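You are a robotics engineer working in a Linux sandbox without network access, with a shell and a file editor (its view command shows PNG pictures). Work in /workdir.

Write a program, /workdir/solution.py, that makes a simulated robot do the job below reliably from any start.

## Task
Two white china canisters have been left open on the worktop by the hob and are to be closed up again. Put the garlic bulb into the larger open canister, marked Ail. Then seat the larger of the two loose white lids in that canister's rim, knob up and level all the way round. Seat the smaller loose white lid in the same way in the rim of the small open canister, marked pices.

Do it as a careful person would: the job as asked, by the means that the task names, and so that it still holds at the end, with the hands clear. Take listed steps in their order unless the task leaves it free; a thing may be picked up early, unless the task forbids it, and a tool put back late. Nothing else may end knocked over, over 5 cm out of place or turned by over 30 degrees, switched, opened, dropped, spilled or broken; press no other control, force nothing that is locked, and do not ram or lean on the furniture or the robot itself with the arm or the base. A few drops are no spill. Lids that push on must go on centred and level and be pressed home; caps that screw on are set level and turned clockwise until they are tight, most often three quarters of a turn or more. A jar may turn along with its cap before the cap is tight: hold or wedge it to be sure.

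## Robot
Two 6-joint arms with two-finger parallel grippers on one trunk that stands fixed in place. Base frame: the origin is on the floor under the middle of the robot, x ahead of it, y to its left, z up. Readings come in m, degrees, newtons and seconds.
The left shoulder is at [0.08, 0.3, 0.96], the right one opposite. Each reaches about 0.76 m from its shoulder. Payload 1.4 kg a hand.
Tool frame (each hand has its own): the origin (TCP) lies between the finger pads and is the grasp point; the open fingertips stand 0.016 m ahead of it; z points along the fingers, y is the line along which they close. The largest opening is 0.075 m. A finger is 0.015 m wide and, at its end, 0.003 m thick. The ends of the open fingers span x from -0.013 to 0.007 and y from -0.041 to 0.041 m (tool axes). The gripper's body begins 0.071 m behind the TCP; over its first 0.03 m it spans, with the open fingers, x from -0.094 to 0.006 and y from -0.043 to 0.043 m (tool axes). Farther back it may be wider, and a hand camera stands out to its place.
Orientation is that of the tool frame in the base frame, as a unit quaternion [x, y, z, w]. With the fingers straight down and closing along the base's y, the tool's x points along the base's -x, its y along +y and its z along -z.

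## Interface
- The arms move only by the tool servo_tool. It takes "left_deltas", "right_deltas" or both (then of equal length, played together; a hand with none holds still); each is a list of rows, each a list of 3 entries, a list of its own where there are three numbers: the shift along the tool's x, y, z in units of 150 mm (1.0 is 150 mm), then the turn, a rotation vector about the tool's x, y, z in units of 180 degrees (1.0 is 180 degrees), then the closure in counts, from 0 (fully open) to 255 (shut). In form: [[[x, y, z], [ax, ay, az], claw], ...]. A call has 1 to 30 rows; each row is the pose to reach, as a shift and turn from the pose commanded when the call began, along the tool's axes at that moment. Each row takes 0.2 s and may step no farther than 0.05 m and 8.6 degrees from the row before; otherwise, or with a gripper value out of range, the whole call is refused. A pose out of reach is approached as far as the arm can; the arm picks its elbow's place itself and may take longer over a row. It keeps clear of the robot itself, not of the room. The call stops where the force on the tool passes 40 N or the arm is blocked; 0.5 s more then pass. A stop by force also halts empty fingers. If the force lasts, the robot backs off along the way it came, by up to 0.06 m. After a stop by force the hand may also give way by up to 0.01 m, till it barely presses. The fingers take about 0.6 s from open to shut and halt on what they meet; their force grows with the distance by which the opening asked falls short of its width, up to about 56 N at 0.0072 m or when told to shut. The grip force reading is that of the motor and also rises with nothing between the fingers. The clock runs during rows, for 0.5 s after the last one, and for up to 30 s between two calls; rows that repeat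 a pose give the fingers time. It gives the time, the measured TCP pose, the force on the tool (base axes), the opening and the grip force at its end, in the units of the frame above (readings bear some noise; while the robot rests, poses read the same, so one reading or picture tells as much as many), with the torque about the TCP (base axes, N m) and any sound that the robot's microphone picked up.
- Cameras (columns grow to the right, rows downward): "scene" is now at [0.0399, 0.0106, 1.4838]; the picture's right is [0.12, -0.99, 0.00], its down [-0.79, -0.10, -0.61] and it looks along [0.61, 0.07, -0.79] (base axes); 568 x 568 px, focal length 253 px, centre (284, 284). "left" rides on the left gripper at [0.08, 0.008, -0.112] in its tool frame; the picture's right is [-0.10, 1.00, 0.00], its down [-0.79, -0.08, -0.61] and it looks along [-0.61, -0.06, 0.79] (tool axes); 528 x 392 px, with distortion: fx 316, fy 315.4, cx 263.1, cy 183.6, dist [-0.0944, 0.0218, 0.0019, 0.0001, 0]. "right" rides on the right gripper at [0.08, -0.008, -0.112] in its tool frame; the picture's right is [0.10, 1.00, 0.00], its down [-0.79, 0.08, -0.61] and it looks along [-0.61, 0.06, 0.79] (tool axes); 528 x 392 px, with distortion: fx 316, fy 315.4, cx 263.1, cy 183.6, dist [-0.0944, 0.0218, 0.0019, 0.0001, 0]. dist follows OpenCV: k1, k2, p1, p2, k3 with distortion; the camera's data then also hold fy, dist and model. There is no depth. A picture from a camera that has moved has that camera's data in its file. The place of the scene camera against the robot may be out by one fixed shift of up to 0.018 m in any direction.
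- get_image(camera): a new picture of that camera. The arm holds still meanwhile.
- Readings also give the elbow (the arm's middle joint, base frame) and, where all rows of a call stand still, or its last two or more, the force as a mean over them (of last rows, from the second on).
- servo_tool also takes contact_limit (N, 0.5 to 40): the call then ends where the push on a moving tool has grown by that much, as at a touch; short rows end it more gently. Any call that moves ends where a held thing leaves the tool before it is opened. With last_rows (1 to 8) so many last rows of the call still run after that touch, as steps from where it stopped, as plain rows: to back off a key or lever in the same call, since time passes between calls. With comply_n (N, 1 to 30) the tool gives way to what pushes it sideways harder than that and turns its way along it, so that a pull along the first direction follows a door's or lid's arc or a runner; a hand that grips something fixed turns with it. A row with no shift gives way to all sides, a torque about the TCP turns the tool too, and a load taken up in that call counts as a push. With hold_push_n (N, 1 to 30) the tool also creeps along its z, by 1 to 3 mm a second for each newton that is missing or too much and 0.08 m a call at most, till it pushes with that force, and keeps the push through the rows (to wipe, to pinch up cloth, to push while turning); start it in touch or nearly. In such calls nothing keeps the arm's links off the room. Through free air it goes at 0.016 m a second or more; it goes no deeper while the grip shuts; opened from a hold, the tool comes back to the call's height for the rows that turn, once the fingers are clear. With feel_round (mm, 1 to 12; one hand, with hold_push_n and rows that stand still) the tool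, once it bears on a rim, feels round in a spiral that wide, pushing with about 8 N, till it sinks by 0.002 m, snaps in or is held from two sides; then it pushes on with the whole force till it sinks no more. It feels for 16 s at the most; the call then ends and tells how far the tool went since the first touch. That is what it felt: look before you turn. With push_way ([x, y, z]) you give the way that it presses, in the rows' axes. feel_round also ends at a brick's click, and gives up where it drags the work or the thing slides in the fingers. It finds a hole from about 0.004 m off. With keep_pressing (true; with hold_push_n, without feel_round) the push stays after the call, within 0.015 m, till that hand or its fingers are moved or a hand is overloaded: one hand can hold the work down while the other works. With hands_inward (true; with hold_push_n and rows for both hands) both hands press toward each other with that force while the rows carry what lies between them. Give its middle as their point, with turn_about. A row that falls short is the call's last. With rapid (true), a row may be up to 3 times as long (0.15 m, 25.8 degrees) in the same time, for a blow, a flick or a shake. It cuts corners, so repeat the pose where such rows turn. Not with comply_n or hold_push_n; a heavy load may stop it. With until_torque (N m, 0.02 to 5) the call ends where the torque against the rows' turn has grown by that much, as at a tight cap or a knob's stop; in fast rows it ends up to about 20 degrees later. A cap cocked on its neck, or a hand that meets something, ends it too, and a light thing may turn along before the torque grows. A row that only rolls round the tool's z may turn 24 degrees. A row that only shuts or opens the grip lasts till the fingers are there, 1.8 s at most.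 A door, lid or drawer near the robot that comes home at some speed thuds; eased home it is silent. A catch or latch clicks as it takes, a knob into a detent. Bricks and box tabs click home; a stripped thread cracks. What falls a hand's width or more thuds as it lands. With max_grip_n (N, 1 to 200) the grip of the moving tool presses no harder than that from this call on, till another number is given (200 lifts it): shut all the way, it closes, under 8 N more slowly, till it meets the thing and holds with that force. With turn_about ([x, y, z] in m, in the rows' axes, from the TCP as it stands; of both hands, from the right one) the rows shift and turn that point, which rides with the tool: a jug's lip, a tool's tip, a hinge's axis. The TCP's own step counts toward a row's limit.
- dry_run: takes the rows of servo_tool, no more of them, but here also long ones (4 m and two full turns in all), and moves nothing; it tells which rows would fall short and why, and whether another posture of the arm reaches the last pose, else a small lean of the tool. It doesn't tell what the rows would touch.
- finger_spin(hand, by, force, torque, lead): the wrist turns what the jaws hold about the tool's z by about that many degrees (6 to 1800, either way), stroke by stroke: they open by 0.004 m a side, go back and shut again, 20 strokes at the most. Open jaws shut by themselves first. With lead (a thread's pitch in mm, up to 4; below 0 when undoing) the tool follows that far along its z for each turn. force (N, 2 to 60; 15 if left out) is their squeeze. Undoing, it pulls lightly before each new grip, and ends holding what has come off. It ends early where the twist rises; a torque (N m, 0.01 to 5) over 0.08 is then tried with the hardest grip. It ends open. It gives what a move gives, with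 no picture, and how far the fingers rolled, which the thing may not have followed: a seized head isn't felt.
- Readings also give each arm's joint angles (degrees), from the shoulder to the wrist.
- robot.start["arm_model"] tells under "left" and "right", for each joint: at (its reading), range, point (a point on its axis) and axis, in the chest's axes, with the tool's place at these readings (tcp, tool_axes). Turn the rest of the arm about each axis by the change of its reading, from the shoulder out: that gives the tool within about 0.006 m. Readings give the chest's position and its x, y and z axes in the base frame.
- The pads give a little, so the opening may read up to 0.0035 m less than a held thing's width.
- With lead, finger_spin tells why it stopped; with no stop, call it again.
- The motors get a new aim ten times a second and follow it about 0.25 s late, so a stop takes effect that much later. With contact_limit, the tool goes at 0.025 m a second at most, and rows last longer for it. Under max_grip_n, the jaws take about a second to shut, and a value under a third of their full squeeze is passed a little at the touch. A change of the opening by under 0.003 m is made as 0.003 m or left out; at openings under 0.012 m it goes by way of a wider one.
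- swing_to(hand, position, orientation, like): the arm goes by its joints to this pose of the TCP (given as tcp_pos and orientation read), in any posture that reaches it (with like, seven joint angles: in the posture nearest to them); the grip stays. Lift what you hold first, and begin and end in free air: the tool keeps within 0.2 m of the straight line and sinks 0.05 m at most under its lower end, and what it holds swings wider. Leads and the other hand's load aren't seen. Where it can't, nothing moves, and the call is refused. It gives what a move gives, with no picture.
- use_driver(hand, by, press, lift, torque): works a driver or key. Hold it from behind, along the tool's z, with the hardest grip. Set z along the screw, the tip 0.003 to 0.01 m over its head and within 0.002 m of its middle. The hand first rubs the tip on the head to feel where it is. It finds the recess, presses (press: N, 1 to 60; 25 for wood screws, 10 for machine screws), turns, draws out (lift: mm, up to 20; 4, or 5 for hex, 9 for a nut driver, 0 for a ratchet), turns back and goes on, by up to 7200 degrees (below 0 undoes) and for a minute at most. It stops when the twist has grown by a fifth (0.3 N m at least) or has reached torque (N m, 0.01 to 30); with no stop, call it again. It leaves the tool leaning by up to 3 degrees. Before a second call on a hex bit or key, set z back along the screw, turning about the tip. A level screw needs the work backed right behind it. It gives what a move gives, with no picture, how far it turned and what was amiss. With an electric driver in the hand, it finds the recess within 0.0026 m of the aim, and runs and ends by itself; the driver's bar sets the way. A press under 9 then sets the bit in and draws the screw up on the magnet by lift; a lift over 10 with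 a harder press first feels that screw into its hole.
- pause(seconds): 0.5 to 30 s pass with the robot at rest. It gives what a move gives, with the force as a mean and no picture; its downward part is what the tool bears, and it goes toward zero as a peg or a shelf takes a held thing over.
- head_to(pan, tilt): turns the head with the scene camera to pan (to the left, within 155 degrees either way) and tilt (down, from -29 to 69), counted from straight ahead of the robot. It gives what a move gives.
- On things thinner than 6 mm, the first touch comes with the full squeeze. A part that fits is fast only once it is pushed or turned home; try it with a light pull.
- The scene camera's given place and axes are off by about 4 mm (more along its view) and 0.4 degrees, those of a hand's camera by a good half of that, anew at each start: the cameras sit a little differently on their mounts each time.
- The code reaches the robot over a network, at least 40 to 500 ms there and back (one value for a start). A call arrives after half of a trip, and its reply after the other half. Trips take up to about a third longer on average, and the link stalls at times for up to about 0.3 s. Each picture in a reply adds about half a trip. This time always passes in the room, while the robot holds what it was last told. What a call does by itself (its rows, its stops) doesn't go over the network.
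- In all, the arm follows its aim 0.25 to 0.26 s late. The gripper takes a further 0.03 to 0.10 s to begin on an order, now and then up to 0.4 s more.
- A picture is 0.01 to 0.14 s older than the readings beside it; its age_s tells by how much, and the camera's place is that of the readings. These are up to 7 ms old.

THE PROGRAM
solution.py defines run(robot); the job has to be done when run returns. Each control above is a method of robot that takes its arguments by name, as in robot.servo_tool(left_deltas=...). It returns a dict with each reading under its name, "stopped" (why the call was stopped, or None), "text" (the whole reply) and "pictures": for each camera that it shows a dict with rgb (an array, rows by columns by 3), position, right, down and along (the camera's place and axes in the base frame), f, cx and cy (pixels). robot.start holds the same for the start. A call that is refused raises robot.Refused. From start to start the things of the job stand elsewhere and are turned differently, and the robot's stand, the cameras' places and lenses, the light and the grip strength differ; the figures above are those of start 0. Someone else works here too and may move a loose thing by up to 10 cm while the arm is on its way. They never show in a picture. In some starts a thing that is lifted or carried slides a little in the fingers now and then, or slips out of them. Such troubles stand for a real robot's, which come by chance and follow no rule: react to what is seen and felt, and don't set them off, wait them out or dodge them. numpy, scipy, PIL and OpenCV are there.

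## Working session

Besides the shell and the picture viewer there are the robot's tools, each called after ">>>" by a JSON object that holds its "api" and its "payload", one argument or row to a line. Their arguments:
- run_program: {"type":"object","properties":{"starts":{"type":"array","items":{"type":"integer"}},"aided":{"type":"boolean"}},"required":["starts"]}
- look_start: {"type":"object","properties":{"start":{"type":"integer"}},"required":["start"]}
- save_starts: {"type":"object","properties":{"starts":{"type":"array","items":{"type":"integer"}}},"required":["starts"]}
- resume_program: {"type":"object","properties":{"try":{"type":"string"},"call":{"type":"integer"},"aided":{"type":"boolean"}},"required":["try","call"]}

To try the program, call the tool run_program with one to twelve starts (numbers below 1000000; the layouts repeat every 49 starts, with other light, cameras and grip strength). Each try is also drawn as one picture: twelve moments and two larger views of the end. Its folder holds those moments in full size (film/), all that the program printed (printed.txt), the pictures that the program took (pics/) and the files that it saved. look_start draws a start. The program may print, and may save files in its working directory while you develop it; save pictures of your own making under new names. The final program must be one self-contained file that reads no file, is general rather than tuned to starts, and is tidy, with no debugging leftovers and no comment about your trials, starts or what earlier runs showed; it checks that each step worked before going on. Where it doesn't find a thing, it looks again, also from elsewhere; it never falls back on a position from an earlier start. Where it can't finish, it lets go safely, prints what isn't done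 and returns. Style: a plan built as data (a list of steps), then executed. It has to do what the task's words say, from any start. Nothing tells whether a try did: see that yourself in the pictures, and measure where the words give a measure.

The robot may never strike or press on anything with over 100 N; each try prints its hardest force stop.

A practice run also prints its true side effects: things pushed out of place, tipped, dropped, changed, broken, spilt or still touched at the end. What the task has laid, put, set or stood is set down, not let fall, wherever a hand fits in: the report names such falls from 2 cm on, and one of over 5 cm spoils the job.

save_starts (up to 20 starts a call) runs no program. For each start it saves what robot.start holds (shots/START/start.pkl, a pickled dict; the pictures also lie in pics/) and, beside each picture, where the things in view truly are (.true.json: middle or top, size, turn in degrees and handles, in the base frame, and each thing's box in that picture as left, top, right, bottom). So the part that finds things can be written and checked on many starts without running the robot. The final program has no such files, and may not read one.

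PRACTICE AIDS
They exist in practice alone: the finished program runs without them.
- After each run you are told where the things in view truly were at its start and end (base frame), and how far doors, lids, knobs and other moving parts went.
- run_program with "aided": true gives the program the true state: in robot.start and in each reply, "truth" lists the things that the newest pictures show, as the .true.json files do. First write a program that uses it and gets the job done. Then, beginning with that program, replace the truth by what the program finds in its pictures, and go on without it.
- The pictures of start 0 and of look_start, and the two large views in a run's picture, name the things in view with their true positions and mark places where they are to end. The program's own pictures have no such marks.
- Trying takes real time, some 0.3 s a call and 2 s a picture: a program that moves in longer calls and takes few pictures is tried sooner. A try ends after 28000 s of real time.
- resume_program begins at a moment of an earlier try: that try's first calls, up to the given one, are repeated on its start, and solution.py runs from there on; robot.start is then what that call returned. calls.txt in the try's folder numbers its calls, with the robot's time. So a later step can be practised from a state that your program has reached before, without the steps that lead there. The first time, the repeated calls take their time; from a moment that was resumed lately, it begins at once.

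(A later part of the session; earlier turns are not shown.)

```bash
cd /workdir/dev; cat p6_hand.py p7_room.py
```

```text
# ---------------------------------------------------------------- a hand

FULL_OPENING = 0.075
FINGER_EDGE = np.array([(-0.044, 0.0, -0.0391), (-0.0303, 0.0, -0.0191), (-0.0159, 0.0, 0.0029),
                        (-0.0039, 0.0, 0.0156), (0.0021, 0.0022, 0.0226), (0.0051, 0.0036, 0.0181),
                        (0.0051, 0.0067, -0.0021), (0.0051, 0.0134, -0.0221), (0.0051, 0.0222, -0.0421),
                        (0.0051, 0.026, -0.058), (-0.03, 0.0, -0.07)])
# Degrees by which friction leaves each joint behind its order, turning backward and forward.
LAG = np.array([[-0.12, -1.1, -0.5, -0.55, -0.2, -0.3], [0.12, 0.6, 0.6, 0.5, 0.2, 0.3]])


def straight(first, last, step, degrees):
    """Poses along the straight way from one pose to another, in steps no longer than these."""
    (p, R), shift, way = first, last[0] - first[0], turn_of(first[1].T @ last[1])
    count = max(1, math.ceil(max(norm(shift) / step, math.degrees(norm(way)) / degrees)))
    return [(p + shift * k / count, R @ turn(way * k / count)) for k in range(1, count + 1)]


def closure_for(opening):
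    return max(0, round(255 * (1 - opening / FULL_OPENING)))


class Hand:
    """One arm. Poses are where the pictures show the tool to be, among the things as the head places them."""

    def __init__(self, robot, side):
        self.robot, self.side = robot, side
        self.shift, self.twist, self.head_error, self.sighted = np.zeros(3), np.eye(3), np.zeros(3), None
        self.closure, self.load, self.load_pose, self.grip = 0, None, None, None
        self.lag, self.order_known, self.taken_from = LAG.copy(), True, None
        self.note(robot.start)
        self.order = p, R = self.read
        camera = View(robot.start["pictures"][side])
        self.mount = R.T @ (camera.p - p), R.T @ camera.R
        self.mount_error, self.mount_weight = np.zeros(3), np.eye(3) / 0.004 ** 2

    def note(self, reply):
        self.read = (np.array(reply[self.side + "_tcp_pos"], float),
                     Rotation.from_quat(reply[self.side + "_orientation"]).as_matrix())
        self.opening = reply[self.side + "_opening"]
        self.force = np.array(reply[self.side + "_force"], float)

    def true(self, p, R):
        return p + R @ WRIST + self.shift - R @ self.twist @ WRIST, R @ self.twist

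    def as_read(self, p, R):
        return p + R @ WRIST - self.shift - R @ self.twist.T @ WRIST, R @ self.twist.T

    @property
    def pose(self):
        return self.true(*self.read)

    @property
    def parked(self):
        return norm(self.pose[0] - home_pose(self.side)[0]) < 0.05

    def spare(self, p, R):
        """The reach that is left at a pose as the arm reads it; far from the last picture, also as it truly is."""
        read = self.as_read(p, R)
        near = self.sighted is not None and norm(read[0] - self.sighted[0]) < 0.07
        return min(solve_arm(self.side, *pose)[2] for pose in [read] + [(p - self.head_error, R)] * (not near))

    def is_at(self, p, flat, high):
        off = self.pose[0] - p
        return norm(off[:2]) < flat and abs(off[2]) < high

    @property
    def doubt(self):
        """How far the pose may be off, as a share of what a long move brings."""
        if self.sighted is None:
            return 1.6
        return min(1.0, 0.15 + norm(self.read[0] - self.sighted[0]) / 0.4 + angle_between(self.read[1], self.sighted[1]) / 90)

    def send(self, poses, **options):
        """Order poses (as the arm reads them), one a row; gives the reason for a stop, or None."""
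        orders = [order for pair in zip([self.order] + poses, poses) for order in straight(*pair, 0.048, 8.4)]
        for first in range(0, len(orders), 30):
            (p, R), part = self.order, orders[first:first + 30]
            rows = [[(R.T @ (q - p) / 0.15).tolist(), (turn_of(R.T @ S) / math.pi).tolist(), self.closure]
                    for q, S in part]
            reply = self.robot.servo_tool(**{self.side + "_deltas": rows}, **options)
            self.note(reply)
            self.order = part[-1]
            stopped = reply["stopped"] or ("out of reach" if "out of reach" in reply["text"] else None)
            if stopped:
                self.order, self.order_known = self.read, False
                return stopped
        return None

    def paced(self, path):
        """Joint angles along a path, slowed where the elbow is nearly straight: there the tool trails the readings."""
        angles = np.array([solve_arm(self.side, *pose)[0] for pose in [self.read] + path])
        pace = np.interp(np.minimum(angles[1:, 2], angles[:-1, 2]), (35, 45, 65, 85), (0.6, 1.2, 5, 12))
        counts = (np.abs(np.diff(angles[:, 2])) / pace).astype(int) + 1
        return [q for a, b, count in zip(angles, angles[1:], counts) for q in np.linspace(a, b, count + 1)[1:]]

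    def follow(self, path, learning=0.0):
        """Move through poses (as the arm reads them), with each joint ordered ahead by its lag."""
        last, way, orders = solve_arm(self.side, *self.read)[0], np.zeros(6), []
        for q in self.paced(path):
            way, last = np.clip(way + (q - last) / (0.3 * LAG[1]), -1, 1), q
            ahead = q + self.lag.mean(0) + way * (self.lag[1] - self.lag[0]) / 2
            ahead[2] = max(ahead[2], 21.0)
            orders.append(arm_pose(self.side, ahead))
        stopped = self.send(orders + orders[-1:])
        missing = last - solve_arm(self.side, *self.read)[0]
        if not stopped and not self.order_known and len(path) > 3:
            self.order, self.order_known = arm_pose(self.side, ahead - missing), True
        elif not stopped:
            self.lag = np.clip(self.lag + learning * missing * [way < -0.9, way > 0.9], LAG - 0.6, LAG + 0.6)
        return stopped

    def nudge(self, p, R, learning=0.4):
        """Move straight to a pose, slowing down toward its end."""
        goal = self.as_read(p, R)
        path = straight(self.read, goal, 0.015, 5)
        return self.follow(path[:-1] + straight(([self.read] + path)[-2], goal, 0.004, 1.5), learning)

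    def set_opening(self, opening, rows=3, **options):
        self.closure = closure_for(opening)
        return self.send([self.order] * rows, **options)

    def fingers(self):
        return [(FINGER_EDGE + (0, self.opening / 2, 0)) * (1, way, 1) for way in (-1, 1)]

    def find_mount(self, view):
        """Learn where the camera sits on the hand from the outline of the fingers."""
        light = cv2.GaussianBlur(np.log(view.rgb.mean(2) + 25), (0, 0), 0.8)
        steps = np.arange(0.1, 8, 0.2)
        k, share = steps.astype(int), (steps % 1)[:, None]
        error, view.R = self.mount_error, self.mount[1]
        for reach in (14, 10, 6, 4, 3):
            view.p = self.mount[0] + error
            points, normals = [], []
            for way, edge in zip((-1, 1), self.fingers()):
                run = view.project(edge[k + 1]) - view.project(edge[k])
                points.append(edge[k] * (1 - share) + edge[k + 1] * share)
                normals.append(way * np.c_[run[:, 1], -run[:, 0]] / np.linalg.norm(run, axis=1)[:, None])
            points, normals = np.concatenate(points), np.concatenate(normals)
            offset, plain = seek_edges(light, view.project(points), normals, reach, np.negative, 0.05, 0.3)
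            rows, weight = -view.slopes(points, normals), plain / (1 + (offset / (0.4 * reach)) ** 2) / 4
            known = rows.T @ (rows * weight[:, None])
            error = error + np.linalg.solve(known + self.mount_weight, rows.T @ (weight * offset)
                                            - self.mount_weight @ (error - self.mount_error))
        if np.mean((plain > 0.3) & (np.abs(offset) < 1.2)) > 0.6:
            self.mount_error, self.mount_weight = error, self.mount_weight + known

    def picture(self):
        """A picture from this hand, its camera placed truly, with the gripper masked out."""
        view = View(self.robot.get_image(camera=self.side)["pictures"][self.side])
        R = view.R @ self.mount[1].T
        self.read = view.p - R @ self.mount[0], R
        if self.load is None and self.opening > 0.07:
            self.find_mount(view)
        view.p, view.R = self.mount[0] + self.mount_error, self.mount[1]
        view.cover([view.project(edge) for edge in self.fingers()], 5)
        view.open[int(view.project(np.array([0.008, 0.0, -0.056]))[1]) - 5:] = 0
        p, R = self.pose
        view.p, view.R = p + R @ view.p, R @ view.R
        return view

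    def learn(self, view):
        """Take over a camera pose that was fitted to a picture."""
        R = view.R @ self.mount[1].T
        p = view.p - R @ (self.mount[0] + self.mount_error)
        self.twist = self.read[1].T @ R
        self.shift = p + R @ WRIST - self.read[0] - self.read[1] @ WRIST
        self.sighted = self.read

    def carry_along(self):
        if self.load is not None:
            p, R = self.pose
            self.load.p, self.load.R = p + R @ self.load_pose[0], R @ self.load_pose[1]

    def take(self, thing):
        """Note how a thing lies in the fingers, which hold it midway between them."""
        p, R = self.pose
        aside = (thing.at(self.grip.height) - p) @ R[:, 1]
        self.load, self.load_pose = thing, (R.T @ (thing.p - p) - (0, aside, 0), R.T @ thing.R)

    def load_leeway(self):
        """How the load may have slid and swung in the fingers."""
        (_, R), thing = self.pose, self.load
        slides = [np.r_[size * axis, 0, 0, 0] for size, axis in zip((0.003, 0.0005, 0.003), R.T)]
        axes, arm = (R[:, 1], thing.R[:, 2], np.cross(R[:, 1], thing.R[:, 2])), thing.p - thing.at(self.grip.height)
        swings = [math.radians(size) * np.r_[np.cross(axis, arm), axis] for size, axis in zip((7, 5, 2), axes)]
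        return np.array(slides + swings).T

    def bringing(self, place, R, spot=(0.0, 0.0, 0.0)):
        """Where the TCP has to be, at axes R, for a spot of the held thing to lie at a place."""
        return place - R @ (self.load_pose[0] + self.load_pose[1] @ spot)


# ---------------------------------------------------------------- room for a hand, and ways through it

LANE = 0.41
TILTS = (20, 28, 35, 41, 46, 50, 53, 56, 59, 62, 65, 68, 70, 72, 74, 76, 80, 84, 88)
CRUISE = [(0.46, 1.08, 50), (0.38, 1.10, 42), (0.30, 1.11, 35), (0.50, 1.12, 65), (0.40, 1.15, 60)]


def hand_balls(hand, opening):
    """Balls (x, y, z, radius in the tool's axes) that hold the fingers, the gripper and its camera."""
    half = opening / 2
    paired = [(0.0, half + 0.002, 0.014, 0.005), (-0.003, half + 0.003, 0.002, 0.008),
              (-0.008, half + 0.005, -0.014, 0.013), (-0.016, half + 0.006, -0.034, 0.021),
              (-0.005, half + 0.015, -0.048, 0.011), (-0.02, 0.03, -0.08, 0.028), (-0.07, 0.03, -0.08, 0.028)]
    balls = [(x, way * y, z, r) for x, y, z, r in paired for way in (-1, 1)]
    balls += [(-0.044, 0.0, z, 0.042) for z in (-0.125, -0.17, -0.22)]
    balls += [(0.08, 0.008 * SIDE[hand.side], -0.116, 0.016), (0.05, 0.0, -0.128, 0.014), (0.02, 0.0, -0.128, 0.014)]
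    return np.array(balls)


def laden_balls(hand):
    """The balls of a hand as it is now, with those of its load."""
    balls = hand_balls(hand, max(hand.opening, FULL_OPENING * (1 - hand.closure / 255)))
    if hand.load is None:
        return balls
    thing, (p, R) = hand.load, hand.load_pose
    if thing.kind == "bulb":
        return np.vstack([balls, np.r_[p + 0.022 * R[:, 2], thing.radius]])
    return np.vstack([balls, np.c_[p + lathe([(thing.radius - 0.006, PLUG_DEPTH)], 12) @ R.T, np.full(12, 0.007)]])


def room(poses, balls, things):
    """For each pose, the gap between the balls and the worktop, and between them and the things."""
    centres = np.array([p for p, _ in poses])[:, None] + balls[:, :3] @ np.array([R.T for _, R in poses])
    gaps = np.ones(centres.shape[:2])
    for thing in things:
        flat = np.abs((centres[..., :2] - thing.p[:2]) @ rot("z", thing.yaw)[:2, :2])
        power = 3 if thing.square else 2
        span = np.linalg.norm(flat, axis=2) + 1e-9
        stretch = span / (np.sum(flat ** power, 2) ** (1 / power) + 1e-9)
        for radius, top in thing.blocks():
            gaps = np.minimum(gaps, np.hypot(np.maximum(span - radius * stretch, 0),
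                                             np.maximum(centres[..., 2] - thing.p[2] - top, 0)))
    lanes = np.maximum(LANE, np.array([abs(p[1]) for p, _ in poses]) + 0.07)[:, None]
    gaps = np.minimum(gaps, np.where(centres[..., 0] > 0.3, lanes + 0.03 - np.abs(centres[..., 1]), 1))
    return np.min(centres[..., 2] - WORKTOP - balls[:, 3], 1), np.min(gaps - balls[:, 3], 1)


def strain(hand, p, R):
    """How hard a pose is for the arm; infinite where it is out of reach."""
    q, spare = solve_arm(hand.side, *hand.as_read(p, R))[0], hand.spare(p, R)
    if spare < 0.005 or abs(q[3]) > 86 or abs(q[4]) > 80 or abs(q[5]) > 110 or q[2] > 150:
        return math.inf
    return (max(0.0, 0.025 - spare) / 0.009) ** 2 + max(0.0, q[3] - 76) * 0.2 + (q[4] / 35) ** 2


def within_reach(hand, p, R):
    """The place, drawn back toward the arm as far as it has to be."""
    inward = -rot("z", bearing(hand.side, p))[:, 0]
    places = [p + back * inward for back in np.arange(0, 0.15, 0.001)]
    return next((q for q in places if hand.spare(q, R) > 0.0045), p)


def joint_path(side, *poses, step=0.04):
    """Poses, one a row, that turn the joints evenly from each of these to the next."""
    path = []
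    for first, last in zip(poses, poses[1:]):
        a, b = solve_arm(side, *first)[0], solve_arm(side, *last)[0]
        coarse = [arm_pose(side, a + (b - a) * share) for share in np.linspace(0, 1, 5)]
        longest = max(max(norm(u[0] - v[0]) / step, angle_between(u[1], v[1]) / 7) for u, v in zip(coarse, coarse[1:]))
        count = math.ceil(4 * longest * math.pi / 2) + 1
        path += [arm_pose(side, a + (b - a) * (1 - math.cos(math.pi * k / count)) / 2) for k in range(1, count + 1)]
    return path


def find_route(hand, goal, things, past_edge, margin=0.035):
    """Orders that bring the hand to a pose, past the things with the margin or else with the widest gap."""
    balls, start, end = laden_balls(hand), hand.read, hand.as_read(*goal)

    def gaps(orders):
        return np.minimum(*room([hand.true(*order) for order in orders], balls, things))

    ends = [arm_foot(hand.side), hand.read[0], end[0]]
    first, last = (bearing(hand.side, p) for p in ends[1:])
    cruising = [[(np.r_[ends[0][:2] + r * rot("z", swing)[:2, 0], z], aim(swing, tilt)) for r, z, tilt in CRUISE]
                for swing in (first, (first + last) / 2, last)]
    detours = [[]] + [[via] for vias in zip(*cruising) for via in vias] + [[a, b] for a, _, b in zip(*cruising)]
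    wanted, best = np.minimum(margin, gaps([start, end])), None
    for vias in detours:
        path = joint_path(hand.side, start, *vias, end)
        places = np.array([p for p, _ in path])
        needed = np.minimum(margin, np.minimum(*(gap - 0.002 + 0.15 * np.linalg.norm(places - p, axis=1)
                                                 for gap, p in zip(wanted, ends[1:]))))
        lack = max(0.0, np.max(needed - gaps(path)))
        cost = lack * 3000 + 1.5 * past_edge(hand, path).sum() + len(path)
        if best is None or cost < best[0]:
            best = cost, path
        if cost == len(path) and not vias:
            break
    return best[1]


def ways(hand, point, things, grip):
    """The headings and tilts that bring a grip to a point, and their costs."""
    base = bearing(hand.side, point)
    found = []
    for off, tilt in itertools.product(range(-60, 61, 6), TILTS):
        R = aim(base + off, tilt, grip.roll)
        cost = strain(hand, point - R @ grip.spot, R)
        if cost < math.inf:
            found.append((base + off, tilt, cost + abs(tilt - 42) / 25 + max(0, tilt - 66) / 4, R))
    if not found:
        return np.zeros((0, 3))
    balls = hand_balls(hand, grip.opening)
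    floor, gap = room([(point - R @ grip.spot, R) for *_, R in found], balls, things)
    gap = np.minimum(gap, room([(point - R @ grip.spot - 0.03 * R[:, 2] + 0.015 * UP, R) for *_, R in found], balls, things)[1])
    rows = np.array([row[:3] for row in found])
    rows[:, 2] += np.maximum(0, 0.025 - gap) * 250 + np.maximum(0, 0.008 - floor) * 300
    return rows[(gap > 0.004) & (floor > 0.001)]


def misfit(lean, twist):
    """The cost of setting a lid down with its far edge raised by lean and turned out of line by twist."""
    return (np.where(lean < 0, (lean / 2) ** 2, lean / 6 + (lean / 14) ** 2) + np.where(lean > 36, math.inf, 0)
            + (wrap(twist, 90) / 5) ** 2)


def best_pair(thing, takes, puts, spin, level=False):
    """The cheapest way to take a thing such that it can be put down turned by spin; gives cost and way."""
    if not len(takes) or not len(puts):
        return math.inf, None
    cost = takes[:, None, 2] + puts[:, 2]
    if thing.kind == "lid":
        lean = puts[:, 1] - takes[:, None, 1]
        cost = cost + misfit(-np.abs(lean) if level else lean, puts[:, 0] - takes[:, None, 0] - spin)
    return cost.min(), takes[cost.min(1).argmin(), :2]
```

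```bash
cd /workdir/dev; cat p8_job.py
```

```text
# ---------------------------------------------------------------- the robot at its work

# A grip holds the point at that height of a thing's axis at that spot of the tool's frame.
Grip = namedtuple("Grip", "height spot roll opening force widths cost")
GRIPS = {"lid": [Grip(0.029, (0, 0, 0.002), 0, 0.048, 25, (0.011, 0.028), 0)],
         "bulb": [Grip(0.019, (0, 0, 0.002), 0, 0.075, 14, (0.035, 0.068), 0),
                  Grip(0.020, (0, 0, 0.008), 0, 0.075, 14, (0.035, 0.068), 2)]}
# Rolled aside, the hand's camera clears the worktop at a flatter tilt, which reaches farther.
FAR_GRIPS = {"lid": [],
             "bulb": [Grip(height, (across, 0, ahead), way * roll, opening, 14, (0.025, opening - 0.003), cost)
                      for roll, opening, height, across, ahead, cost in ((25, 0.070, 0.0225, 0.0020, 0.008, 5),
                                                                         (35, 0.068, 0.0228, 0.0080, 0.008, 7),
                                                                         (35, 0.068, 0.0222, 0.0073, 0.011, 11),
                                                                         (45, 0.066, 0.0244, 0.0105, 0.008, 13),
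                                                                         (45, 0.066, 0.0248, 0.0095, 0.011, 18),
                                                                         (45, 0.066, 0.0242, 0.0095, 0.014, 30),
                                                                         (45, 0.066, 0.0235, 0.0095, 0.017, 60))
                      for way in (-1, 1)]}
Carry = namedtuple("Carry", "cost thing hand grip way spot")
STAGING_COST = 5
HEAD_TURNS = ((-25, -8), (25, -8), (0, 0))
ATTEMPTS = 9


class Job:
    def __init__(self, robot):
        self.robot = robot
        self.hands = [Hand(robot, side) for side in SIDE]
        self.things = make_things()
        self.stowed = []
        self.left_over = {}
        self.slack = 1.0
        self.head = self.view = None

    def standing(self, *but):
        away = [hand.load for hand in self.hands] + list(but)
        return [t for t in self.things.values() if t.p is not None and t not in away]

    # -- seeing

    def survey(self, view=None, least=0.5):
        """Check all things in a picture, and seek those that aren't there; gives those not found."""
        if view is None:
            view = self.head = View(self.robot.get_image(camera="scene")["pictures"]["scene"])
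        held = [hand.load for hand in self.hands if hand.load is not None]
        known = held + [t for t in self.standing() if t.raised or still_there(view, t, self.standing(t) + held)]
        wanted = [t for t in self.things.values() if t not in known + self.stowed]
        found = find_standing(view, wanted, known, least)
        for thing, under in self.left_over.items():
            if thing in found and view.lines_up(thing, under):
                found.remove(thing)
                thing.p = None
        return [t for t in wanted if t not in found]

    def other_views(self):
        """Pictures from elsewhere: with the head turned, then from each free hand held high."""
        pan, tilt = self.robot.start["head pan, tilt"]
        for more_pan, more_tilt in HEAD_TURNS:
            self.robot.head_to(pan=pan + more_pan, tilt=tilt + more_tilt)
            yield None
        for hand in self.hands:
            if hand.load is None:
                yield self.look_out(hand)

    def look_out(self, hand):
        self.travel(hand, *lookout_pose(hand.side))
        self.look(hand)
        self.park(hand)
        return self.view

    def find(self, *needed):
        """Make sure of where these things stand, looking again from elsewhere if one isn't seen."""
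        missing = [t for t in self.survey() if t in needed]
        views = self.other_views()
        while missing:
            view = next(views, False)
            if view is False:
                return missing
            missing = [t for t in self.survey(view) if t in missing]
        return []

    def find_load(self, hand, view):
        """Fit a held thing anew, as it may have slid or swung in the fingers."""
        thing, (_, R), free = hand.load, hand.pose, {hand.load: hand.load_leeway()}
        held = thing.at(hand.grip.height)
        rate_outlines(view, [thing], (), 4)
        if thing.kind == "bulb" and thing.match > 0.5:
            return
        swung = [(held + S @ (thing.p - held) + depth * view.R[:, 2], S @ thing.R)
                 for S in (turn(math.radians(angle) * R[:, 1]) for angle in range(-28, 29, 7))
                 for depth in (-0.012, -0.006, 0, 0.006, 0.012)]
        fit_outlines(view, free)
        if thing.match < 0.75:
            fit_best(view, thing_starts(view, thing, (), swung, pixel_shifts(9, 54)), free)
        if thing.match > 0.55:
            hand.take(thing)
        hand.carry_along()

    def look(self, hand):
        """Take a picture from a hand, and fit its load, its camera and the things in sight; gives those seen."""
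        view = self.view = hand.picture()
        hand.carry_along()
        if hand.load is not None:
            self.find_load(hand, view)
            view.cover([contour(view, body, 9)[2] for body in hand.load.bodies(view.p)], 4)
        return self.fit_view(hand, hand.doubt)

    def fit_view(self, hand, doubt):
        view, things = self.view, self.standing()
        before = poses_of(things)
        free = {t: standing_leeway(t) for t in things}
        camera = doubt * leeway(0.01, 0.01, 2.5, 2.5), hand.pose[0] + hand.pose[1] @ WRIST, view.p, view.R
        _, yaw_doubts = fit_best(view, camera_starts(view, things, doubt), free, (), camera)
        seen = [t for t in things if t.match > (0.42 if t.kind == "bulb" else 0.5) and t.shown > 0.04]
        for thing, pose in zip(things, before):
            if thing in seen:
                thing.yaw_doubt = max(1.0, yaw_doubts[thing])
            else:
                thing.p, thing.R = pose
        if seen:
            hand.learn(view)
            hand.carry_along()
            self.share_errors()
        return seen

    def share_errors(self):
        """Put what the errors of the hands have in common down to the place of the head's camera."""
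        shifts = [hand.shift * (1, 1, 0) for hand in self.hands if hand.sighted is not None]
        for hand in self.hands:
            hand.head_error = np.sum(shifts, 0) / (len(shifts) + 0.3)
            if hand.sighted is None:
                hand.shift = hand.head_error

    def find_on_top(self, lid):
        """Seek a lid askew on a canister in the last picture from a hand, and keep that if it fits clearly better."""
        view, others, before = self.view, self.standing(lid), (lid.p, lid.R, lid.match)
        ahead = view.R[:, 2] * (1, 1, 0) / norm(view.R[:2, 2])
        poses = [(lid.p + depth * ahead, turn(math.radians(lean) * axis) @ rot("z", lid.yaw + spin))
                 for depth in (-0.016, -0.008, 0, 0.008, 0.016) for spin in (-30, 0, 30)
                 for axis in (ahead, np.cross(UP, ahead)) for lean in (-12, 0, 12)]
        starts = thing_starts(view, lid, others, poses, pixel_shifts(45, 24))
        fit_best(view, starts, {lid: leeway(0.005, 0.004, 6, 12)}, others)
        if lid.match < max(0.5, before[2] + 0.08):
            lid.p, lid.R, lid.match = before
        return lid.match >= 0.5

    def find_nearby(self, thing):
        """Seek a thing on the worktop to either side of its place, in the last picture from a hand."""
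        view, others, across = self.view, self.standing(thing), np.cross(UP, thing.p - self.view.p)
        poses = [(thing.p + aside * across / norm(across), thing.R) for aside in np.linspace(-0.012, 0.012, 13)]
        starts = thing_starts(view, thing, others, poses, pixel_shifts(0, 0))
        fit_best(view, starts, {thing: standing_leeway(thing)}, others)

    def see(self, hand, thing):
        seen = thing in self.look(hand)
        if thing.raised and thing.match < 0.85:
            seen = self.find_on_top(thing)
        elif thing.kind == "bulb" and thing.match < 0.7:
            self.find_nearby(thing)
            seen = thing in self.fit_view(hand, 1.0)
        if not seen:
            if thing.raised:
                thing.p = None
            raise Trouble(f"the {hand.side} hand doesn't see the {thing.name} where it was")

    # -- moving

    def check_move(self, hand, stopped):
        hand.carry_along()
        if hand.load is not None and hand.opening < hand.grip.widths[0]:
            lost = self.release(hand)
            lost.p = None
            raise Trouble(f"the {lost.name} slipped out of the {hand.side} hand")
        if stopped and "out of reach" not in stopped and "held thing" not in stopped:
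            raise Trouble(f"the {hand.side} hand {stopped}")

    def travel(self, hand, p, R):
        p, hand.lag = within_reach(hand, p, R), LAG.copy()
        for _ in range(2):
            stopped = hand.follow(find_route(hand, (p, R), self.standing(), self.past_edge))
            self.check_move(hand, stopped)
            if not stopped:
                break

    def settle(self, hand, p, R, flat=0.002, high=0.004, tries=3):
        """Move straight to a pose, and again while it is missed by more than that sideways or in height."""
        p = within_reach(hand, p, R)
        for _ in range(tries):
            if not hand.is_at(p, flat, high) or angle_between(hand.pose[1], R) > 2.5:
                self.check_move(hand, hand.nudge(p, R))

    def press(self, hand, p, R):
        """Move straight toward a pose that lies a little beyond touch."""
        self.check_move(hand, hand.nudge(within_reach(hand, p, R), R, learning=0.0))

    def home_in(self, hand, thing, goal, R, flat, high):
        """Move to the place that goal() gives, and look at the thing, till the picture agrees."""
        for _ in range(4):
            self.settle(hand, goal(), R, flat, high)
            self.see(hand, thing)
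            if hand.is_at(goal(), 1.4 * flat, 1.4 * high):
                return
        if not hand.is_at(goal(), 3 * flat, 3 * high):
            raise Trouble(f"the {hand.side} hand doesn't get into place at the {thing.name}")

    def back_off(self, hand, lift=0.04, back=0.02):
        """Rise first, then draw back."""
        p, R = hand.pose
        behind = -rot("z", bearing(hand.side, p))[:, 0]
        marks = [hand.as_read(within_reach(hand, q, R), R) for q in (p + 0.6 * lift * UP, p + lift * UP + back * behind)]
        self.check_move(hand, hand.follow(straight(hand.read, marks[0], 0.006, 5) + straight(*marks, 0.012, 5)))

    def raise_hands(self):
        for hand in self.hands:
            p, _ = hand.read
            path = straight(hand.read, (np.array([p[0] - 0.03, p[1], WORKTOP + 0.09]), aim(0, 5)), 0.025, 6)
            hand.follow(path + joint_path(hand.side, path[-1], home_pose(hand.side)))

    def park(self, hand):
        if not hand.parked:
            if hand.load is None:
                hand.closure = 0
            self.travel(hand, *home_pose(hand.side))

    def come_near(self, hand, thing, point, heading, tilt, roll=0):
        """Go to a pose short of a point, well clear of everything, and see the thing from there."""
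        for other in self.hands:
            if other is not hand:
                self.park(other)
        poses, costs = [], []
        for back, lift, less in itertools.product((0.05, 0.08, 0.11, 0.14), (0.035, 0.05, 0.07, 0.09), (0, 8, 16, 24, 32)):
            p, R = point - back * rot("z", heading)[:, 0] + lift * UP, aim(heading, tilt - less, roll)
            sight = (R @ hand.mount[1]).T @ (thing.at(0.6 * thing.height) - p - R @ hand.mount[0])
            poses.append((p, R))
            costs.append(strain(hand, p, R) + max(0.0, 0.04 - hand.spare(p, R)) * 60 + less / 16 + back * 12 + lift * 8
                         + max(0.0, -sight[1] / sight[2] - 0.25) * 25)
        costs += np.maximum(0, 0.04 - np.minimum(*room(poses, laden_balls(hand), self.standing()))) * 400
        costs += 2 * self.past_edge(hand, poses)
        if costs.min() == math.inf:
            raise Trouble(f"the {hand.side} hand can't get a view of the {thing.name}")
        self.travel(hand, *poses[costs.argmin()])
        self.see(hand, thing)

    # -- planning

    def takes(self, hand, thing, grip, point=None):
        point = thing.at(grip.height) if point is None else point
        others = [t for t in self.standing(thing) if norm(t.p[:2] - point[:2]) > 0.03]
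        return ways(hand, point, others, grip) + (0, 0, grip.cost)

    def puts(self, hand, thing, grip, canister):
        point = canister.at(canister.height + (grip.height if thing.kind == "lid" else 0.015))
        return ways(hand, point, self.standing(thing, canister), grip)

    def outside(self, points):
        """How far each point lies outside the area between the places of the things."""
        places = [t.p for t in self.things.values() if t.p is not None] + [hand.taken_from for hand in self.hands]
        hull = cv2.convexHull(np.array([p[:2] for p in places if p is not None], np.float32))
        return np.array([max(0.0, -cv2.pointPolygonTest(hull, point[:2].tolist(), True)) for point in points])

    def bare(self, points, radii):
        """Under which points the head sees bare worktop all round."""
        discs = np.reshape(radii, (-1, 1, 1)) * lathe([(0.15, 0), (0.6, 0), (1.0, 0)], 12, 2.0) + WORKTOP * UP
        return sample(self.head.wood, self.head.project(points[:, None] * (1, 1, 0) + discs)).mean(1) > 0.96

    def past_edge(self, hand, poses):
        """For each pose, whether the hand would hold a load beyond the worktop."""
        points = np.array([p for p, _ in poses])
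        return (self.outside(points) > 0.015) & ~self.bare(points, 0.04) & (hand.load is not None)

    def free_spots(self, thing, clear_of=()):
        """Bare places on the worktop among the things: those that both hands reach best, and those nearest to it.

        clear_of lists places, each with the distance to keep from it.
        """
        x, y = np.meshgrid(np.arange(0.3, 0.76, 0.02), np.arange(-0.3, 0.36, 0.02))
        spots = np.c_[x.ravel(), y.ravel(), np.full(x.size, WORKTOP)]
        reach, outside = np.array([np.linalg.norm(spots - arm_foot(side), axis=1) for side in SIDE]), self.outside(spots)
        free = (outside < np.where(reach.max(0) < 0.66, 0.13, 0.06)) & self.bare(spots, thing.radius + 0.01 + 0.4 * outside)
        for place, gap in [(t.p, 1.1 * (t.radius + thing.radius) + 0.008) for t in self.standing(thing)] + list(clear_of):
            free &= np.linalg.norm((spots - place)[:, :2], axis=1) > gap
        central = np.argsort(reach.max(0))
        near = np.argsort(np.linalg.norm(spots - thing.p, axis=1) + (reach.min(0) > 0.65))
        return list(spots[np.r_[central[free[central]][:30], near[free[near]][:10]]])

    def plan_carry(self, thing, canister, spots, direct=True):
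        """Which hand takes the thing, and how; by way of one of the spots where that is much easier."""
        grips = GRIPS[thing.kind]
        takes = {(hand, grip): self.takes(hand, thing, grip) for hand in self.hands for grip in grips + FAR_GRIPS[thing.kind]}
        takes = {key: found for key, found in takes.items() if len(found)}
        puts = {hand: self.puts(hand, thing, grips[0], canister) for hand in self.hands}
        plans = [Carry(math.inf, thing, None, None, None, None)]
        for hand, grip in takes:
            if direct and grip in grips:
                cost, way = best_pair(thing, takes[hand, grip], puts[hand], canister.yaw - thing.yaw)
                plans.append(Carry(cost, thing, hand, grip, way, None))
        if takes and min(plan.cost for plan in plans) > STAGING_COST + 3 and not thing.raised:
            first = sorted(takes, key=lambda key: takes[key][:, 2].min())[:2]
            for spot in spots:
                there = {(hand, grip): self.takes(hand, thing, grip, spot + grip.height * UP)
                         for hand, grip in set(first) | {(hand, grips[0]) for hand in self.hands}}
                for yaw in range(0, 90, 15) if thing.square else (0,):
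                    onward = min(best_pair(thing, there[hand, grips[0]], puts[hand], canister.yaw - yaw)[0]
                                 for hand in self.hands)
                    for hand, grip in first:
                        cost, way = best_pair(thing, takes[hand, grip], there[hand, grip], yaw - thing.yaw, level=True)
                        cost += onward + STAGING_COST + 2 * grip.cost * norm(spot - thing.p)
                        plans.append(Carry(cost, thing, hand, grip, way, (spot, yaw)))
        return min(plans, key=lambda plan: plan.cost)

    def plan_fetch(self, thing, canister):
        """The next carry toward getting a thing to a canister: its own, or that of a loose lid that is in the way."""
        spots = self.free_spots(thing)
        plan = self.plan_carry(thing, canister, spots)
        options = [(plan.cost, plan)]
        for lid in self.standing(thing):
            if lid.kind == "lid" and not lid.raised and plan.cost > 30:
                place, lid.p = lid.p, None
                easier = self.plan_carry(thing, canister, spots + [place])
                lid.p = place
                if easier.cost < plan.cost - STAGING_COST:
                    clear_of = [(thing.p, 0.22), (place, 0.08)] + ([(easier.spot[0], 0.1)] if easier.spot else [])
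                    aside = self.plan_carry(lid, canister, self.free_spots(lid, clear_of), direct=False)
                    options.append((easier.cost + aside.cost, aside))
        cost, plan = min(options, key=lambda option: option[0])
        if cost == math.inf:
            raise DeadEnd(f"no hand can bring the {thing.name} to the {canister.name}")
        return plan

    def way_to_put(self, hand, options, yaw=0.0, level=False):
        """The best of these headings and tilts for the thing as it lies in the hand."""
        if not len(options):
            raise Trouble(f"the {hand.side} hand can't reach where the {hand.load.name} goes")
        held = [aim(heading, tilt, hand.grip.roll) @ hand.load_pose[1] for heading, tilt, _ in options]
        lean = np.array([-math.degrees(math.asin(R[:, 2] @ rot("z", way[0])[:, 0])) for R, way in zip(held, options)])
        if hand.load.kind != "lid":
            k = np.argmin(options[:, 2] + level * np.abs(lean) / 4)
            return options[k, 0], options[k, 1]
        twist = wrap(np.array([yaw_of(R) for R in held]) - yaw, 90)
        k = np.argmin(options[:, 2] + misfit(-np.abs(lean) if level else lean, twist))
        return options[k, 0] - np.clip(twist[k], -3, 3), options[k, 1] - (lean[k] if abs(lean[k]) < 2.5 else 0)

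    # -- handling

    def pick(self, plan):
        hand, thing = plan.hand, plan.thing
        hand.closure = 0
        self.come_near(hand, thing, thing.at(plan.grip.height), *plan.way, plan.grip.roll)
        options = [(cost + 0.4 * np.abs(way - plan.way).sum(), grip, *way)
                   for grip in GRIPS[thing.kind] + FAR_GRIPS[thing.kind] if grip.roll == plan.grip.roll
                   for *way, cost in self.takes(hand, thing, grip)]
        if not options:
            raise Trouble(f"the {hand.side} hand doesn't reach the {thing.name} that way")
        _, grip, heading, tilt = min(options)
        R = aim(heading, tilt, grip.roll)

        def place():
            return thing.at(grip.height) - R @ grip.spot

        self.settle(hand, place() - 0.03 * R[:, 2] + 0.015 * UP, R, tries=1)
        self.see(hand, thing)
        if grip.opening < FULL_OPENING:
            hand.set_opening(grip.opening, rows=1)
        self.home_in(hand, thing, place, R, 0.002, 0.0025)
        hand.set_opening(0, rows=5, max_grip_n=grip.force)
        if not grip.widths[0] < hand.opening < grip.widths[1]:
            hand.set_opening(grip.opening)
            raise Trouble(f"the {hand.side} hand didn't get hold of the {thing.name}")
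        hand.grip, hand.taken_from = grip, hand.taken_from if thing.raised else thing.p
        hand.take(thing)
        self.left_over.pop(thing, None)
        self.back_off(hand, back=0.005)
        self.look(hand)

    def release(self, hand):
        """Note that a hand no longer holds its load, and over which canister it was, if any."""
        thing, hand.load = hand.load, None
        for canister in self.standing(thing):
            if canister.kind == "canister" and thing.raised and norm((thing.p - canister.p)[:2]) < canister.radius + 0.02:
                self.left_over[thing] = canister
        return thing

    def let_go(self, hand, opening):
        self.check_move(hand, hand.follow([hand.read]))
        self.release(hand)
        hand.set_opening(min(opening, hand.opening + 0.006), rows=2)
        hand.set_opening(opening, rows=2)

    def set_down(self, hand, spot, yaw):
        thing, grip = hand.load, hand.grip
        R = aim(*self.way_to_put(hand, self.takes(hand, thing, grip, spot + grip.height * UP), yaw, level=True), grip.roll)
        self.travel(hand, hand.bringing(spot + 0.04 * UP, R), R)
        self.look(hand)
        self.settle(hand, hand.bringing(spot + 0.01 * UP, R), R, 0.004, 0.004)
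        self.look(hand)
        self.press(hand, hand.bringing(spot - 0.003 * UP, R), R)
        self.let_go(hand, grip.opening)
        thing.stand(*thing.p[:2], thing.yaw)
        self.back_off(hand, lift=0.05, back=0.04)
        self.park(hand)

    def put_back(self, hand):
        """Set a hand's load down where it came from, or else on the first bare spot that the hand reaches."""
        thing, grip = hand.load, hand.grip
        for spot in [hand.taken_from] + self.free_spots(thing):
            if spot is not None and all(norm((spot - t.p)[:2]) > t.radius + thing.radius + 0.01 for t in self.standing()):
                if len(self.takes(hand, thing, grip, spot + grip.height * UP)):
                    return self.set_down(hand, spot, thing.yaw)
        raise Trouble(f"there is no place to set the {thing.name} down")

    def regroup(self):
        """Bring both hands clear of the things and out of the head's sight."""
        for hand in self.hands:
            if not hand.parked:
                if hand.load is None:
                    hand.set_opening(max(hand.opening, 0.05))
                self.back_off(hand)
                self.park(hand)

    def locate(self, thing, canister):
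        """Find a thing and its canister; a thing that is nowhere else lies in or on the one it was left over."""
        missing = self.find(thing, canister)
        if missing == [thing] and thing in self.left_over:
            under = self.left_over.pop(thing)
            if thing.kind == "lid":
                thing.p, thing.R = under.at(under.height - PLUG_DEPTH), under.R
                return
            if under is canister:
                self.stowed.append(thing)
                return
        if missing:
            raise DeadEnd(f"the {missing[0].name} isn't to be seen")

    def fetch(self, thing, canister):
        """Get a thing into a hand that can bring it to the canister; gives that hand."""
        for hand in self.hands:
            if hand.sighted is None:
                self.look_out(hand)
        for _ in range(5):
            hand = next((hand for hand in self.hands if hand.load is not None), None)
            if hand is None:
                plan = self.plan_fetch(thing, canister)
                self.pick(plan)
                if plan.spot is None:
                    return plan.hand
                self.set_down(plan.hand, *plan.spot)
            elif hand.load is thing and hand.grip in GRIPS[thing.kind] and len(self.puts(hand, thing, hand.grip, canister)):
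                return hand
            else:
                self.put_back(hand)
            self.locate(thing, canister)
        raise Trouble(f"the {thing.name} didn't get to a hand that reaches the {canister.name}")

    def drop_in(self, thing, canister):
        """Lower a thing into a canister as far as the fingers go, let go, and see that it is nowhere outside."""
        hand = self.fetch(thing, canister)

        def over(above):
            return hand.bringing(canister.at(canister.height + above), R, hand.grip.height * UP)

        def way():
            return self.way_to_put(hand, self.puts(hand, thing, hand.grip, canister))

        self.come_near(hand, canister, canister.at(canister.height + 0.03), *way())
        R = aim(*way())
        self.travel(hand, over(0.06), R)
        self.look(hand)
        R = aim(*way())
        self.home_in(hand, canister, lambda: over(0.033), R, 0.003, 0.005)
        self.press(hand, over(0.012), R)
        if not hand.is_at(over(0.012), 0.01, 0.01):
            raise Trouble(f"the {thing.name} didn't get into the mouth of the {canister.name}")
        hand.set_opening(hand.opening + 0.007)
        # Spread fingers can wedge in the mouth. Closing them frees them, and tells whether they are empty.
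        hand.set_opening(0.02, rows=6)
        if hand.opening > hand.grip.widths[0]:
            raise Trouble(f"the {thing.name} is still between the fingers")
        self.release(hand).p = None
        self.back_off(hand, lift=0.05, back=0.01)
        self.park(hand)
        if thing not in self.survey(least=0.65):
            raise Trouble(f"the {thing.name} lies outside the {canister.name}")
        self.stowed.append(thing)

    def lay_on(self, hand, lid, canister):
        """Set a lid into a canister's rim; near edge first, where the arm's reach tilts it."""
        def edge_on(above):
            near, axes = -rot("z", heading)[:, 0], R @ hand.load_pose[1]
            edge = (near @ axes) * (1, 1, 0)
            slide = np.clip(0.008 * near @ axes[:, 2], 0, 0.0025)
            return hand.bringing(canister.at(canister.height + above) + (lid.radius - slide) * near, R,
                                 edge * lid.radius / norm(edge) + PLUG_DEPTH * UP)

        def way():
            return self.way_to_put(hand, self.puts(hand, lid, hand.grip, canister), canister.yaw)

        self.come_near(hand, canister, canister.at(canister.height + 0.045), *way())
        heading, tilt = way()
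        R = aim(heading, tilt)
        self.travel(hand, edge_on(0.04), R)
        self.look(hand)
        heading, tilt = way()
        R = aim(heading, tilt)
        self.home_in(hand, canister, lambda: edge_on(0.017), R, 0.0015, 0.004)
        self.press(hand, edge_on(-0.003), R)
        if not hand.is_at(edge_on(0), 0.002, 0.003):
            self.press(hand, edge_on(-0.003) + (edge_on(0) - hand.pose[0]).clip(-0.008, 0.008) * (0.5, 0.5, 1), R)
        self.let_go(hand, hand.grip.opening)
        lid.p, lid.R = canister.at(canister.height - PLUG_DEPTH), rot("z", lid.yaw)
        self.back_off(hand, lift=0.025, back=0.04)
        self.see(hand, lid)
        return heading, tilt

    def seat(self, lid, canister):
        """Put a lid on a canister, and see that it lies level in the rim."""
        hand = self.fetch(lid, canister)
        heading, tilt = self.lay_on(hand, lid, canister)
        self.come_near(hand, lid, lid.at(KNOB_HEIGHT) - 0.03 * rot("z", heading)[:, 0], heading, min(tilt, 55))
        off, twist = lid.p - canister.at(canister.height - PLUG_DEPTH), wrap(lid.yaw - canister.yaw, 90)
        if max(norm(off[:2]) / (0.003 + 0.05 * lid.radius), abs(off[2]) / 0.0035, lid.lean / 3.5, abs(twist) / 12) > self.slack:
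            self.slack += 0.2
            raise Trouble(f"the {lid.name} isn't seated true")
        canister.close_with(lid)
        lid.p = None
        self.stowed.append(lid)
        self.park(hand)

    # -- steps

    def work_through(self, step):
        thing, canister = self.things[step.thing], self.things[step.canister]
        self.slack, attempts = 1.0, ATTEMPTS
        while attempts > 0:
            try:
                self.regroup()
                self.locate(thing, canister)
                if thing not in self.stowed:
                    step.action(self, thing, canister)
            except (Trouble, self.robot.Refused) as trouble:
                print(f"{step.words}: {trouble}")
                attempts -= 3 if isinstance(trouble, DeadEnd) else 1
            if thing in self.stowed:
                return True
        return False

    def finish(self):
        """Set down whatever is still held, and bring the hands clear."""
        for _ in range(3):
            try:
                self.regroup()
                for hand in self.hands:
                    if hand.load is not None:
                        self.put_back(hand)
                return
            except (Trouble, self.robot.Refused) as trouble:
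                print(f"clearing away: {trouble}")


Step = namedtuple("Step", "words thing canister action")
PLAN = [Step("put the garlic into the large canister", "garlic", "large canister", Job.drop_in),
        Step("seat the large lid on the large canister", "large lid", "large canister", Job.seat),
        Step("seat the small lid on the small canister", "small lid", "small canister", Job.seat)]


def run(robot):
    job = Job(robot)
    job.raise_hands()
    for index, step in enumerate(PLAN):
        if not job.work_through(step):
            print("Not done:", "; ".join(left.words for left in PLAN[index:]))
            break
    job.finish()
```

```bash
cd /workdir/dev; cat dbg.py hooks.py; cat r.sh v.sh t.sh; ls ../runs | tail -15; cat /tmp/fin.py
```

```text
import pickle
NAMES={'large canister':'garlic canister','small canister':'spice canister','large lid':'garlic canister lid','small lid':'spice canister lid','garlic':'garlic bulb','salt canister':'salt canister'}
np.set_printoptions(precision=1,suppress=True,linewidth=170)
class Spy:
    """records all calls"""
    def __init__(s,robot):
        s._r=robot;s.start=robot.start;s.Refused=robot.Refused;s.log=[('start',{},robot.start)];s.truth={};s.out=open('dbg.txt','w');s.n=0;s.t=0;s.see(robot.start)
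    def see(s,rep):
        for x in rep.get('truth',[]): s.truth[x['name']]=x
        s.t=rep.get('time',s.t)
    def __getattr__(s,name):
        def call(**k):
            rep=getattr(s._r,name)(**k);s.log.append((name,k,rep));s.see(rep);return rep
        return call
    def say(s,*a):
        print('[%d %.0fs]'%(len(s.log)-1,s.t),*a,file=s.out,flush=True)
    def tr(s,name):
        x=s.truth[NAMES[name]];return '%s yaw %d tilt %d z %s'%(x['centre'],x['yaw'],x['tilt'],x['foot_top_z'])
    def draw(s,view,things,tag):
        im=np.ascontiguousarray(view.rgb.astype(np.uint8));im[view.open<0.5]//=2
        im=cv2.resize(im,None,fx=2,fy=2,interpolation=cv2.INTER_CUBIC)
        for t,(P,N,_) in outlines(view,[t for t in things if t.p is not None],[],3).items():
            for u in view.project(P): cv2.circle(im,(int(u[0]*2+1),int(u[1]*2+1)),1,(255,0,0),-1)
        if view.rgb.shape[0]<500: im=im[::-1,::-1]
        cv2.imwrite('d%03d_%s.jpg'%(len(s.log)-1,tag.replace(' ','_')),im[...,::-1],[cv2.IMWRITE_JPEG_QUALITY,85])
    def save(s):
        pickle.dump(s.log,open('log.pkl','wb'));s.out.close()

def _hook(cls,name,after=None,before=None):
    f=getattr(cls,name)
    def g(self,*a,**k):
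        if before: before(self,*a,**k)
        r=f(self,*a,**k)
        if after: after(self,r,*a,**k)
        return r
    setattr(cls,name,g)
def _pic(h,v): h.lastview=v
_hook(Hand,'picture',_pic)
def _sent(h,r,orders,**k):
    q,_,sp=solve_arm(h.side,*orders[-1])
    G.say('  send',h.side,len(orders),(r or '')[:70],' err ','spare %.0f q4 %.0f'%(sp*1000,q[3]),'F',h.force,'op %.1f'%(h.opening*1000),k or '')
_hook(Hand,'send',_sent)
def _fol(h,r,path,*a,**k):
    if len(path)>1: G.say('  send-miss',h.side,'err',(h.read[0]-path[-1][0])*1000)
_hook(Hand,'follow',_fol)
def tilt_of(R): return math.degrees(math.acos(-R[2,2]))
def _look(j,seen,h,*a):
    G.say('look',h.side,' '.join('%s%s:%.2f/%.2f'%(t.name[0]+t.name.split()[-1][0],'' if t in seen else '?',t.match,t.shown) for t in j.standing() if t.shown>0.05),'shift',h.shift*1000,'twist',np.degrees(turn_of(h.twist)),'tilt %.0f s%.0f'%(tilt_of(h.pose[1]),solve_arm(h.side,*h.read)[2]*1000),
      '' if h.load is None else 'LOAD %.2f %.2f grip %s lean %.1f yaw %.0f'%(h.load.match,h.load.shown,1000*(h.load_pose[0]+h.load_pose[1]@[0,0,h.grip.height]),h.load.lean,h.load.yaw)+(' TRUE '+G.tr(h.load.name) if G.truth else ''))
    for a,b in (('large lid','large canister'),('small lid','small canister')):
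        l,c=j.things[a],j.things[b]
        if l.p is not None and c.p is not None and norm((l.p-c.p)[:2])<.03:
            t=''
            if G.truth:
                x,y=G.truth[NAMES[a]],G.truth[NAMES[b]];t='TRUE %s lean %d dyaw %d can %s'%((np.array(x['centre'])-y['centre']-(0,0,c.height/2+.0125))*1000,x['tilt'],wrap(x['yaw']-y['yaw'],90),y['centre'])
            G.say('    REL est',(l.at(.0185)-c.at(c.height+.0125))*1000,'lean %.1f dyaw %.0f'%(l.lean,wrap(l.yaw-c.yaw,90)),t)
    G.draw(h.lastview,list(j.things.values()),h.side)
_hook(Job,'fit_view',_look)
def _survey(j,r,*a,**k):
    G.say('survey',' '.join('%s(%.0f,%.0f,%.0f)%.2f'%(t.name[0]+t.name.split()[-1][0],t.p[0]*1000,t.p[1]*1000,t.yaw,getattr(t,'merit',0)) for t in j.things.values() if t.p is not None))
_hook(Job,'survey',_survey)
def spy(robot):
    global G
    G=Spy(robot);return G
def _plan(j,r,t,c): t=r.thing;G.say('PLAN',t.name,'cost %.1f'%r.cost,r.hand.side,'grip %.0f/%d'%(r.grip.spot[2]*1000,r.grip.roll),'way',r.way,'off bearing %.0f'%(r.way[0]-bearing(r.hand.side,t.p)),'off axis %.0f'%wrap(r.way[0]-t.yaw,90),r.spot and (r.spot[0]*100,r.spot[1]))
_hook(Job,'plan_fetch',_plan)
_hook(Job,'way_to_put',lambda j,r,h,*a,**k:G.say('PUT',np.array(r),'tilt now %.0f'%tilt_of(h.pose[1])))
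_init=Trouble.__init__
def _tr(s,*a): _init(s,*a);G.say('TROUBLE',*a)
Trouble.__init__=_tr
_run=run
def run(robot):
    try: _run(spy(robot))
    finally: G.save()
#!/bin/bash
# summary of runs: r.sh PREFIX
for d in /workdir/runs/$1*; do python3 - $d <<'P'
import sys,re
d=sys.argv[1];L=open(d+'/dbg.txt').read().split('\n');out=[];last=None
for l in L:
    l=re.sub(r' +',' ',l).replace('[ ','[')
    if 'REL' in l: last=re.sub(r'.*REL est ','',re.sub(r' can \[.*','',l))
    elif 'PLAN' in l or 'TROUBLE' in l:
        if last: out.append('      '+last);last=None
        m=re.sub(r' off axis.*?(None|\(array.*)',lambda m:'' if m.group(1)=='None' else ' STAGE',l.replace('PLAN ','').replace(' off bearing',' ob'))
        if not out or m.split('] ',1)[1]!=out[-1].split('] ',1)[-1]: out.append(m[:130])
if last: out.append('      '+last)
print('==',d.split('/')[-1]);print('\n'.join(out))
P
done
#!/bin/bash
# brief view of a run: v.sh RUNDIR [from] [to] ; S=1 shows sends
awk -v a=${2:-0} -v b=${3:-9999} '{n=substr($1,2)+0} n>=a&&n<=b' /workdir/runs/$1*/dbg.txt | { if [ -z "$S" ]; then grep -v "send.* err" ; else cat; fi; } | sed -E 's/ +/ /g; s/\[ /[/g; s/ z \[[^]]*\]//; s/ can \[.*//; s/twist \[[^]]*\] //' | cut -c1-${W:-200}
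#!/bin/bash
# context of each trouble: t.sh RUN [lines before]
for d in /workdir/runs/$1*; do echo "== $(basename $d)"; grep -v "send" $d/dbg.txt | sed -E 's/ +/ /g; s/\[ /[/g; s/ z \[[^]]*\]//; s/ can \[.*//; s/twist \[[^]]*\] //' | grep -B${2:-4} TROUBLE | cut -c1-${W:-190}; done
029_start43
029_start44
029_start45
030_start116
030_start42
030_start47
030_start48
030_start51
030_start54
030_start57
030_start64
030_start73
030_start76
030_start83
030_start88
import sys,re,glob,numpy as np
for d in sorted(sum([glob.glob('/workdir/runs/%s*'%a) for a in sys.argv[1:]],[])):
    L=[re.sub(r' +',' ',l).replace('[ ','[') for l in open(d+'/dbg.txt')]
    seq=[];side=None;load=False;name=None
    def flush():
        if len(seq)>=3 and not seq[-1][0] :
            held=[s for s in seq if s[0]]; free=[s for s in seq if not s[0]]
            if held:
                h=held[-1]
                print(d.split('/')[-1][:11].ljust(11),name[:5],'s%2d'%h[4],'held lean %4.1f est %5.1f %4.1f true %5.1f %4.1f |'%(h[3],*h[1][:2],*h[2][:2]),' '.join('%5.1f %4.1f;'%(*f[1][:2],) for f in free[-2:]),'TRUE %5.1f %4.1f'%(*free[-1][2][:2],))
        seq.clear()
    for l in L:
        if ' look ' in l: side=l.split(' look ')[1].split()[0];load='LOAD' in l;sp=int(re.search(r' s(-?\d+)',l).group(1))
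        if 'PLAN' in l or 'TROUBLE' in l:
            flush()
            if 'PLAN' in l: name=l.split('PLAN ')[1]
        m=re.search(r'REL est \[(.*?)\] lean (\S+) .*TRUE \[(.*?)\].* can \[(.*?)\]',l)
        if m:
            e=np.array(m.group(1).split(),float);t=np.array(m.group(3).split(),float);c=np.array(m.group(4).split(','),float)
            a=c[:2]-[0.08,0.3 if side=='left' else -0.3];a/=np.linalg.norm(a);M=np.array([a,[-a[1],a[0]]])
            if (c[2]>0.95)==name.startswith('large'): seq.append((load,M@e[:2],M@t[:2],float(m.group(2)),sp))
    flush()
```

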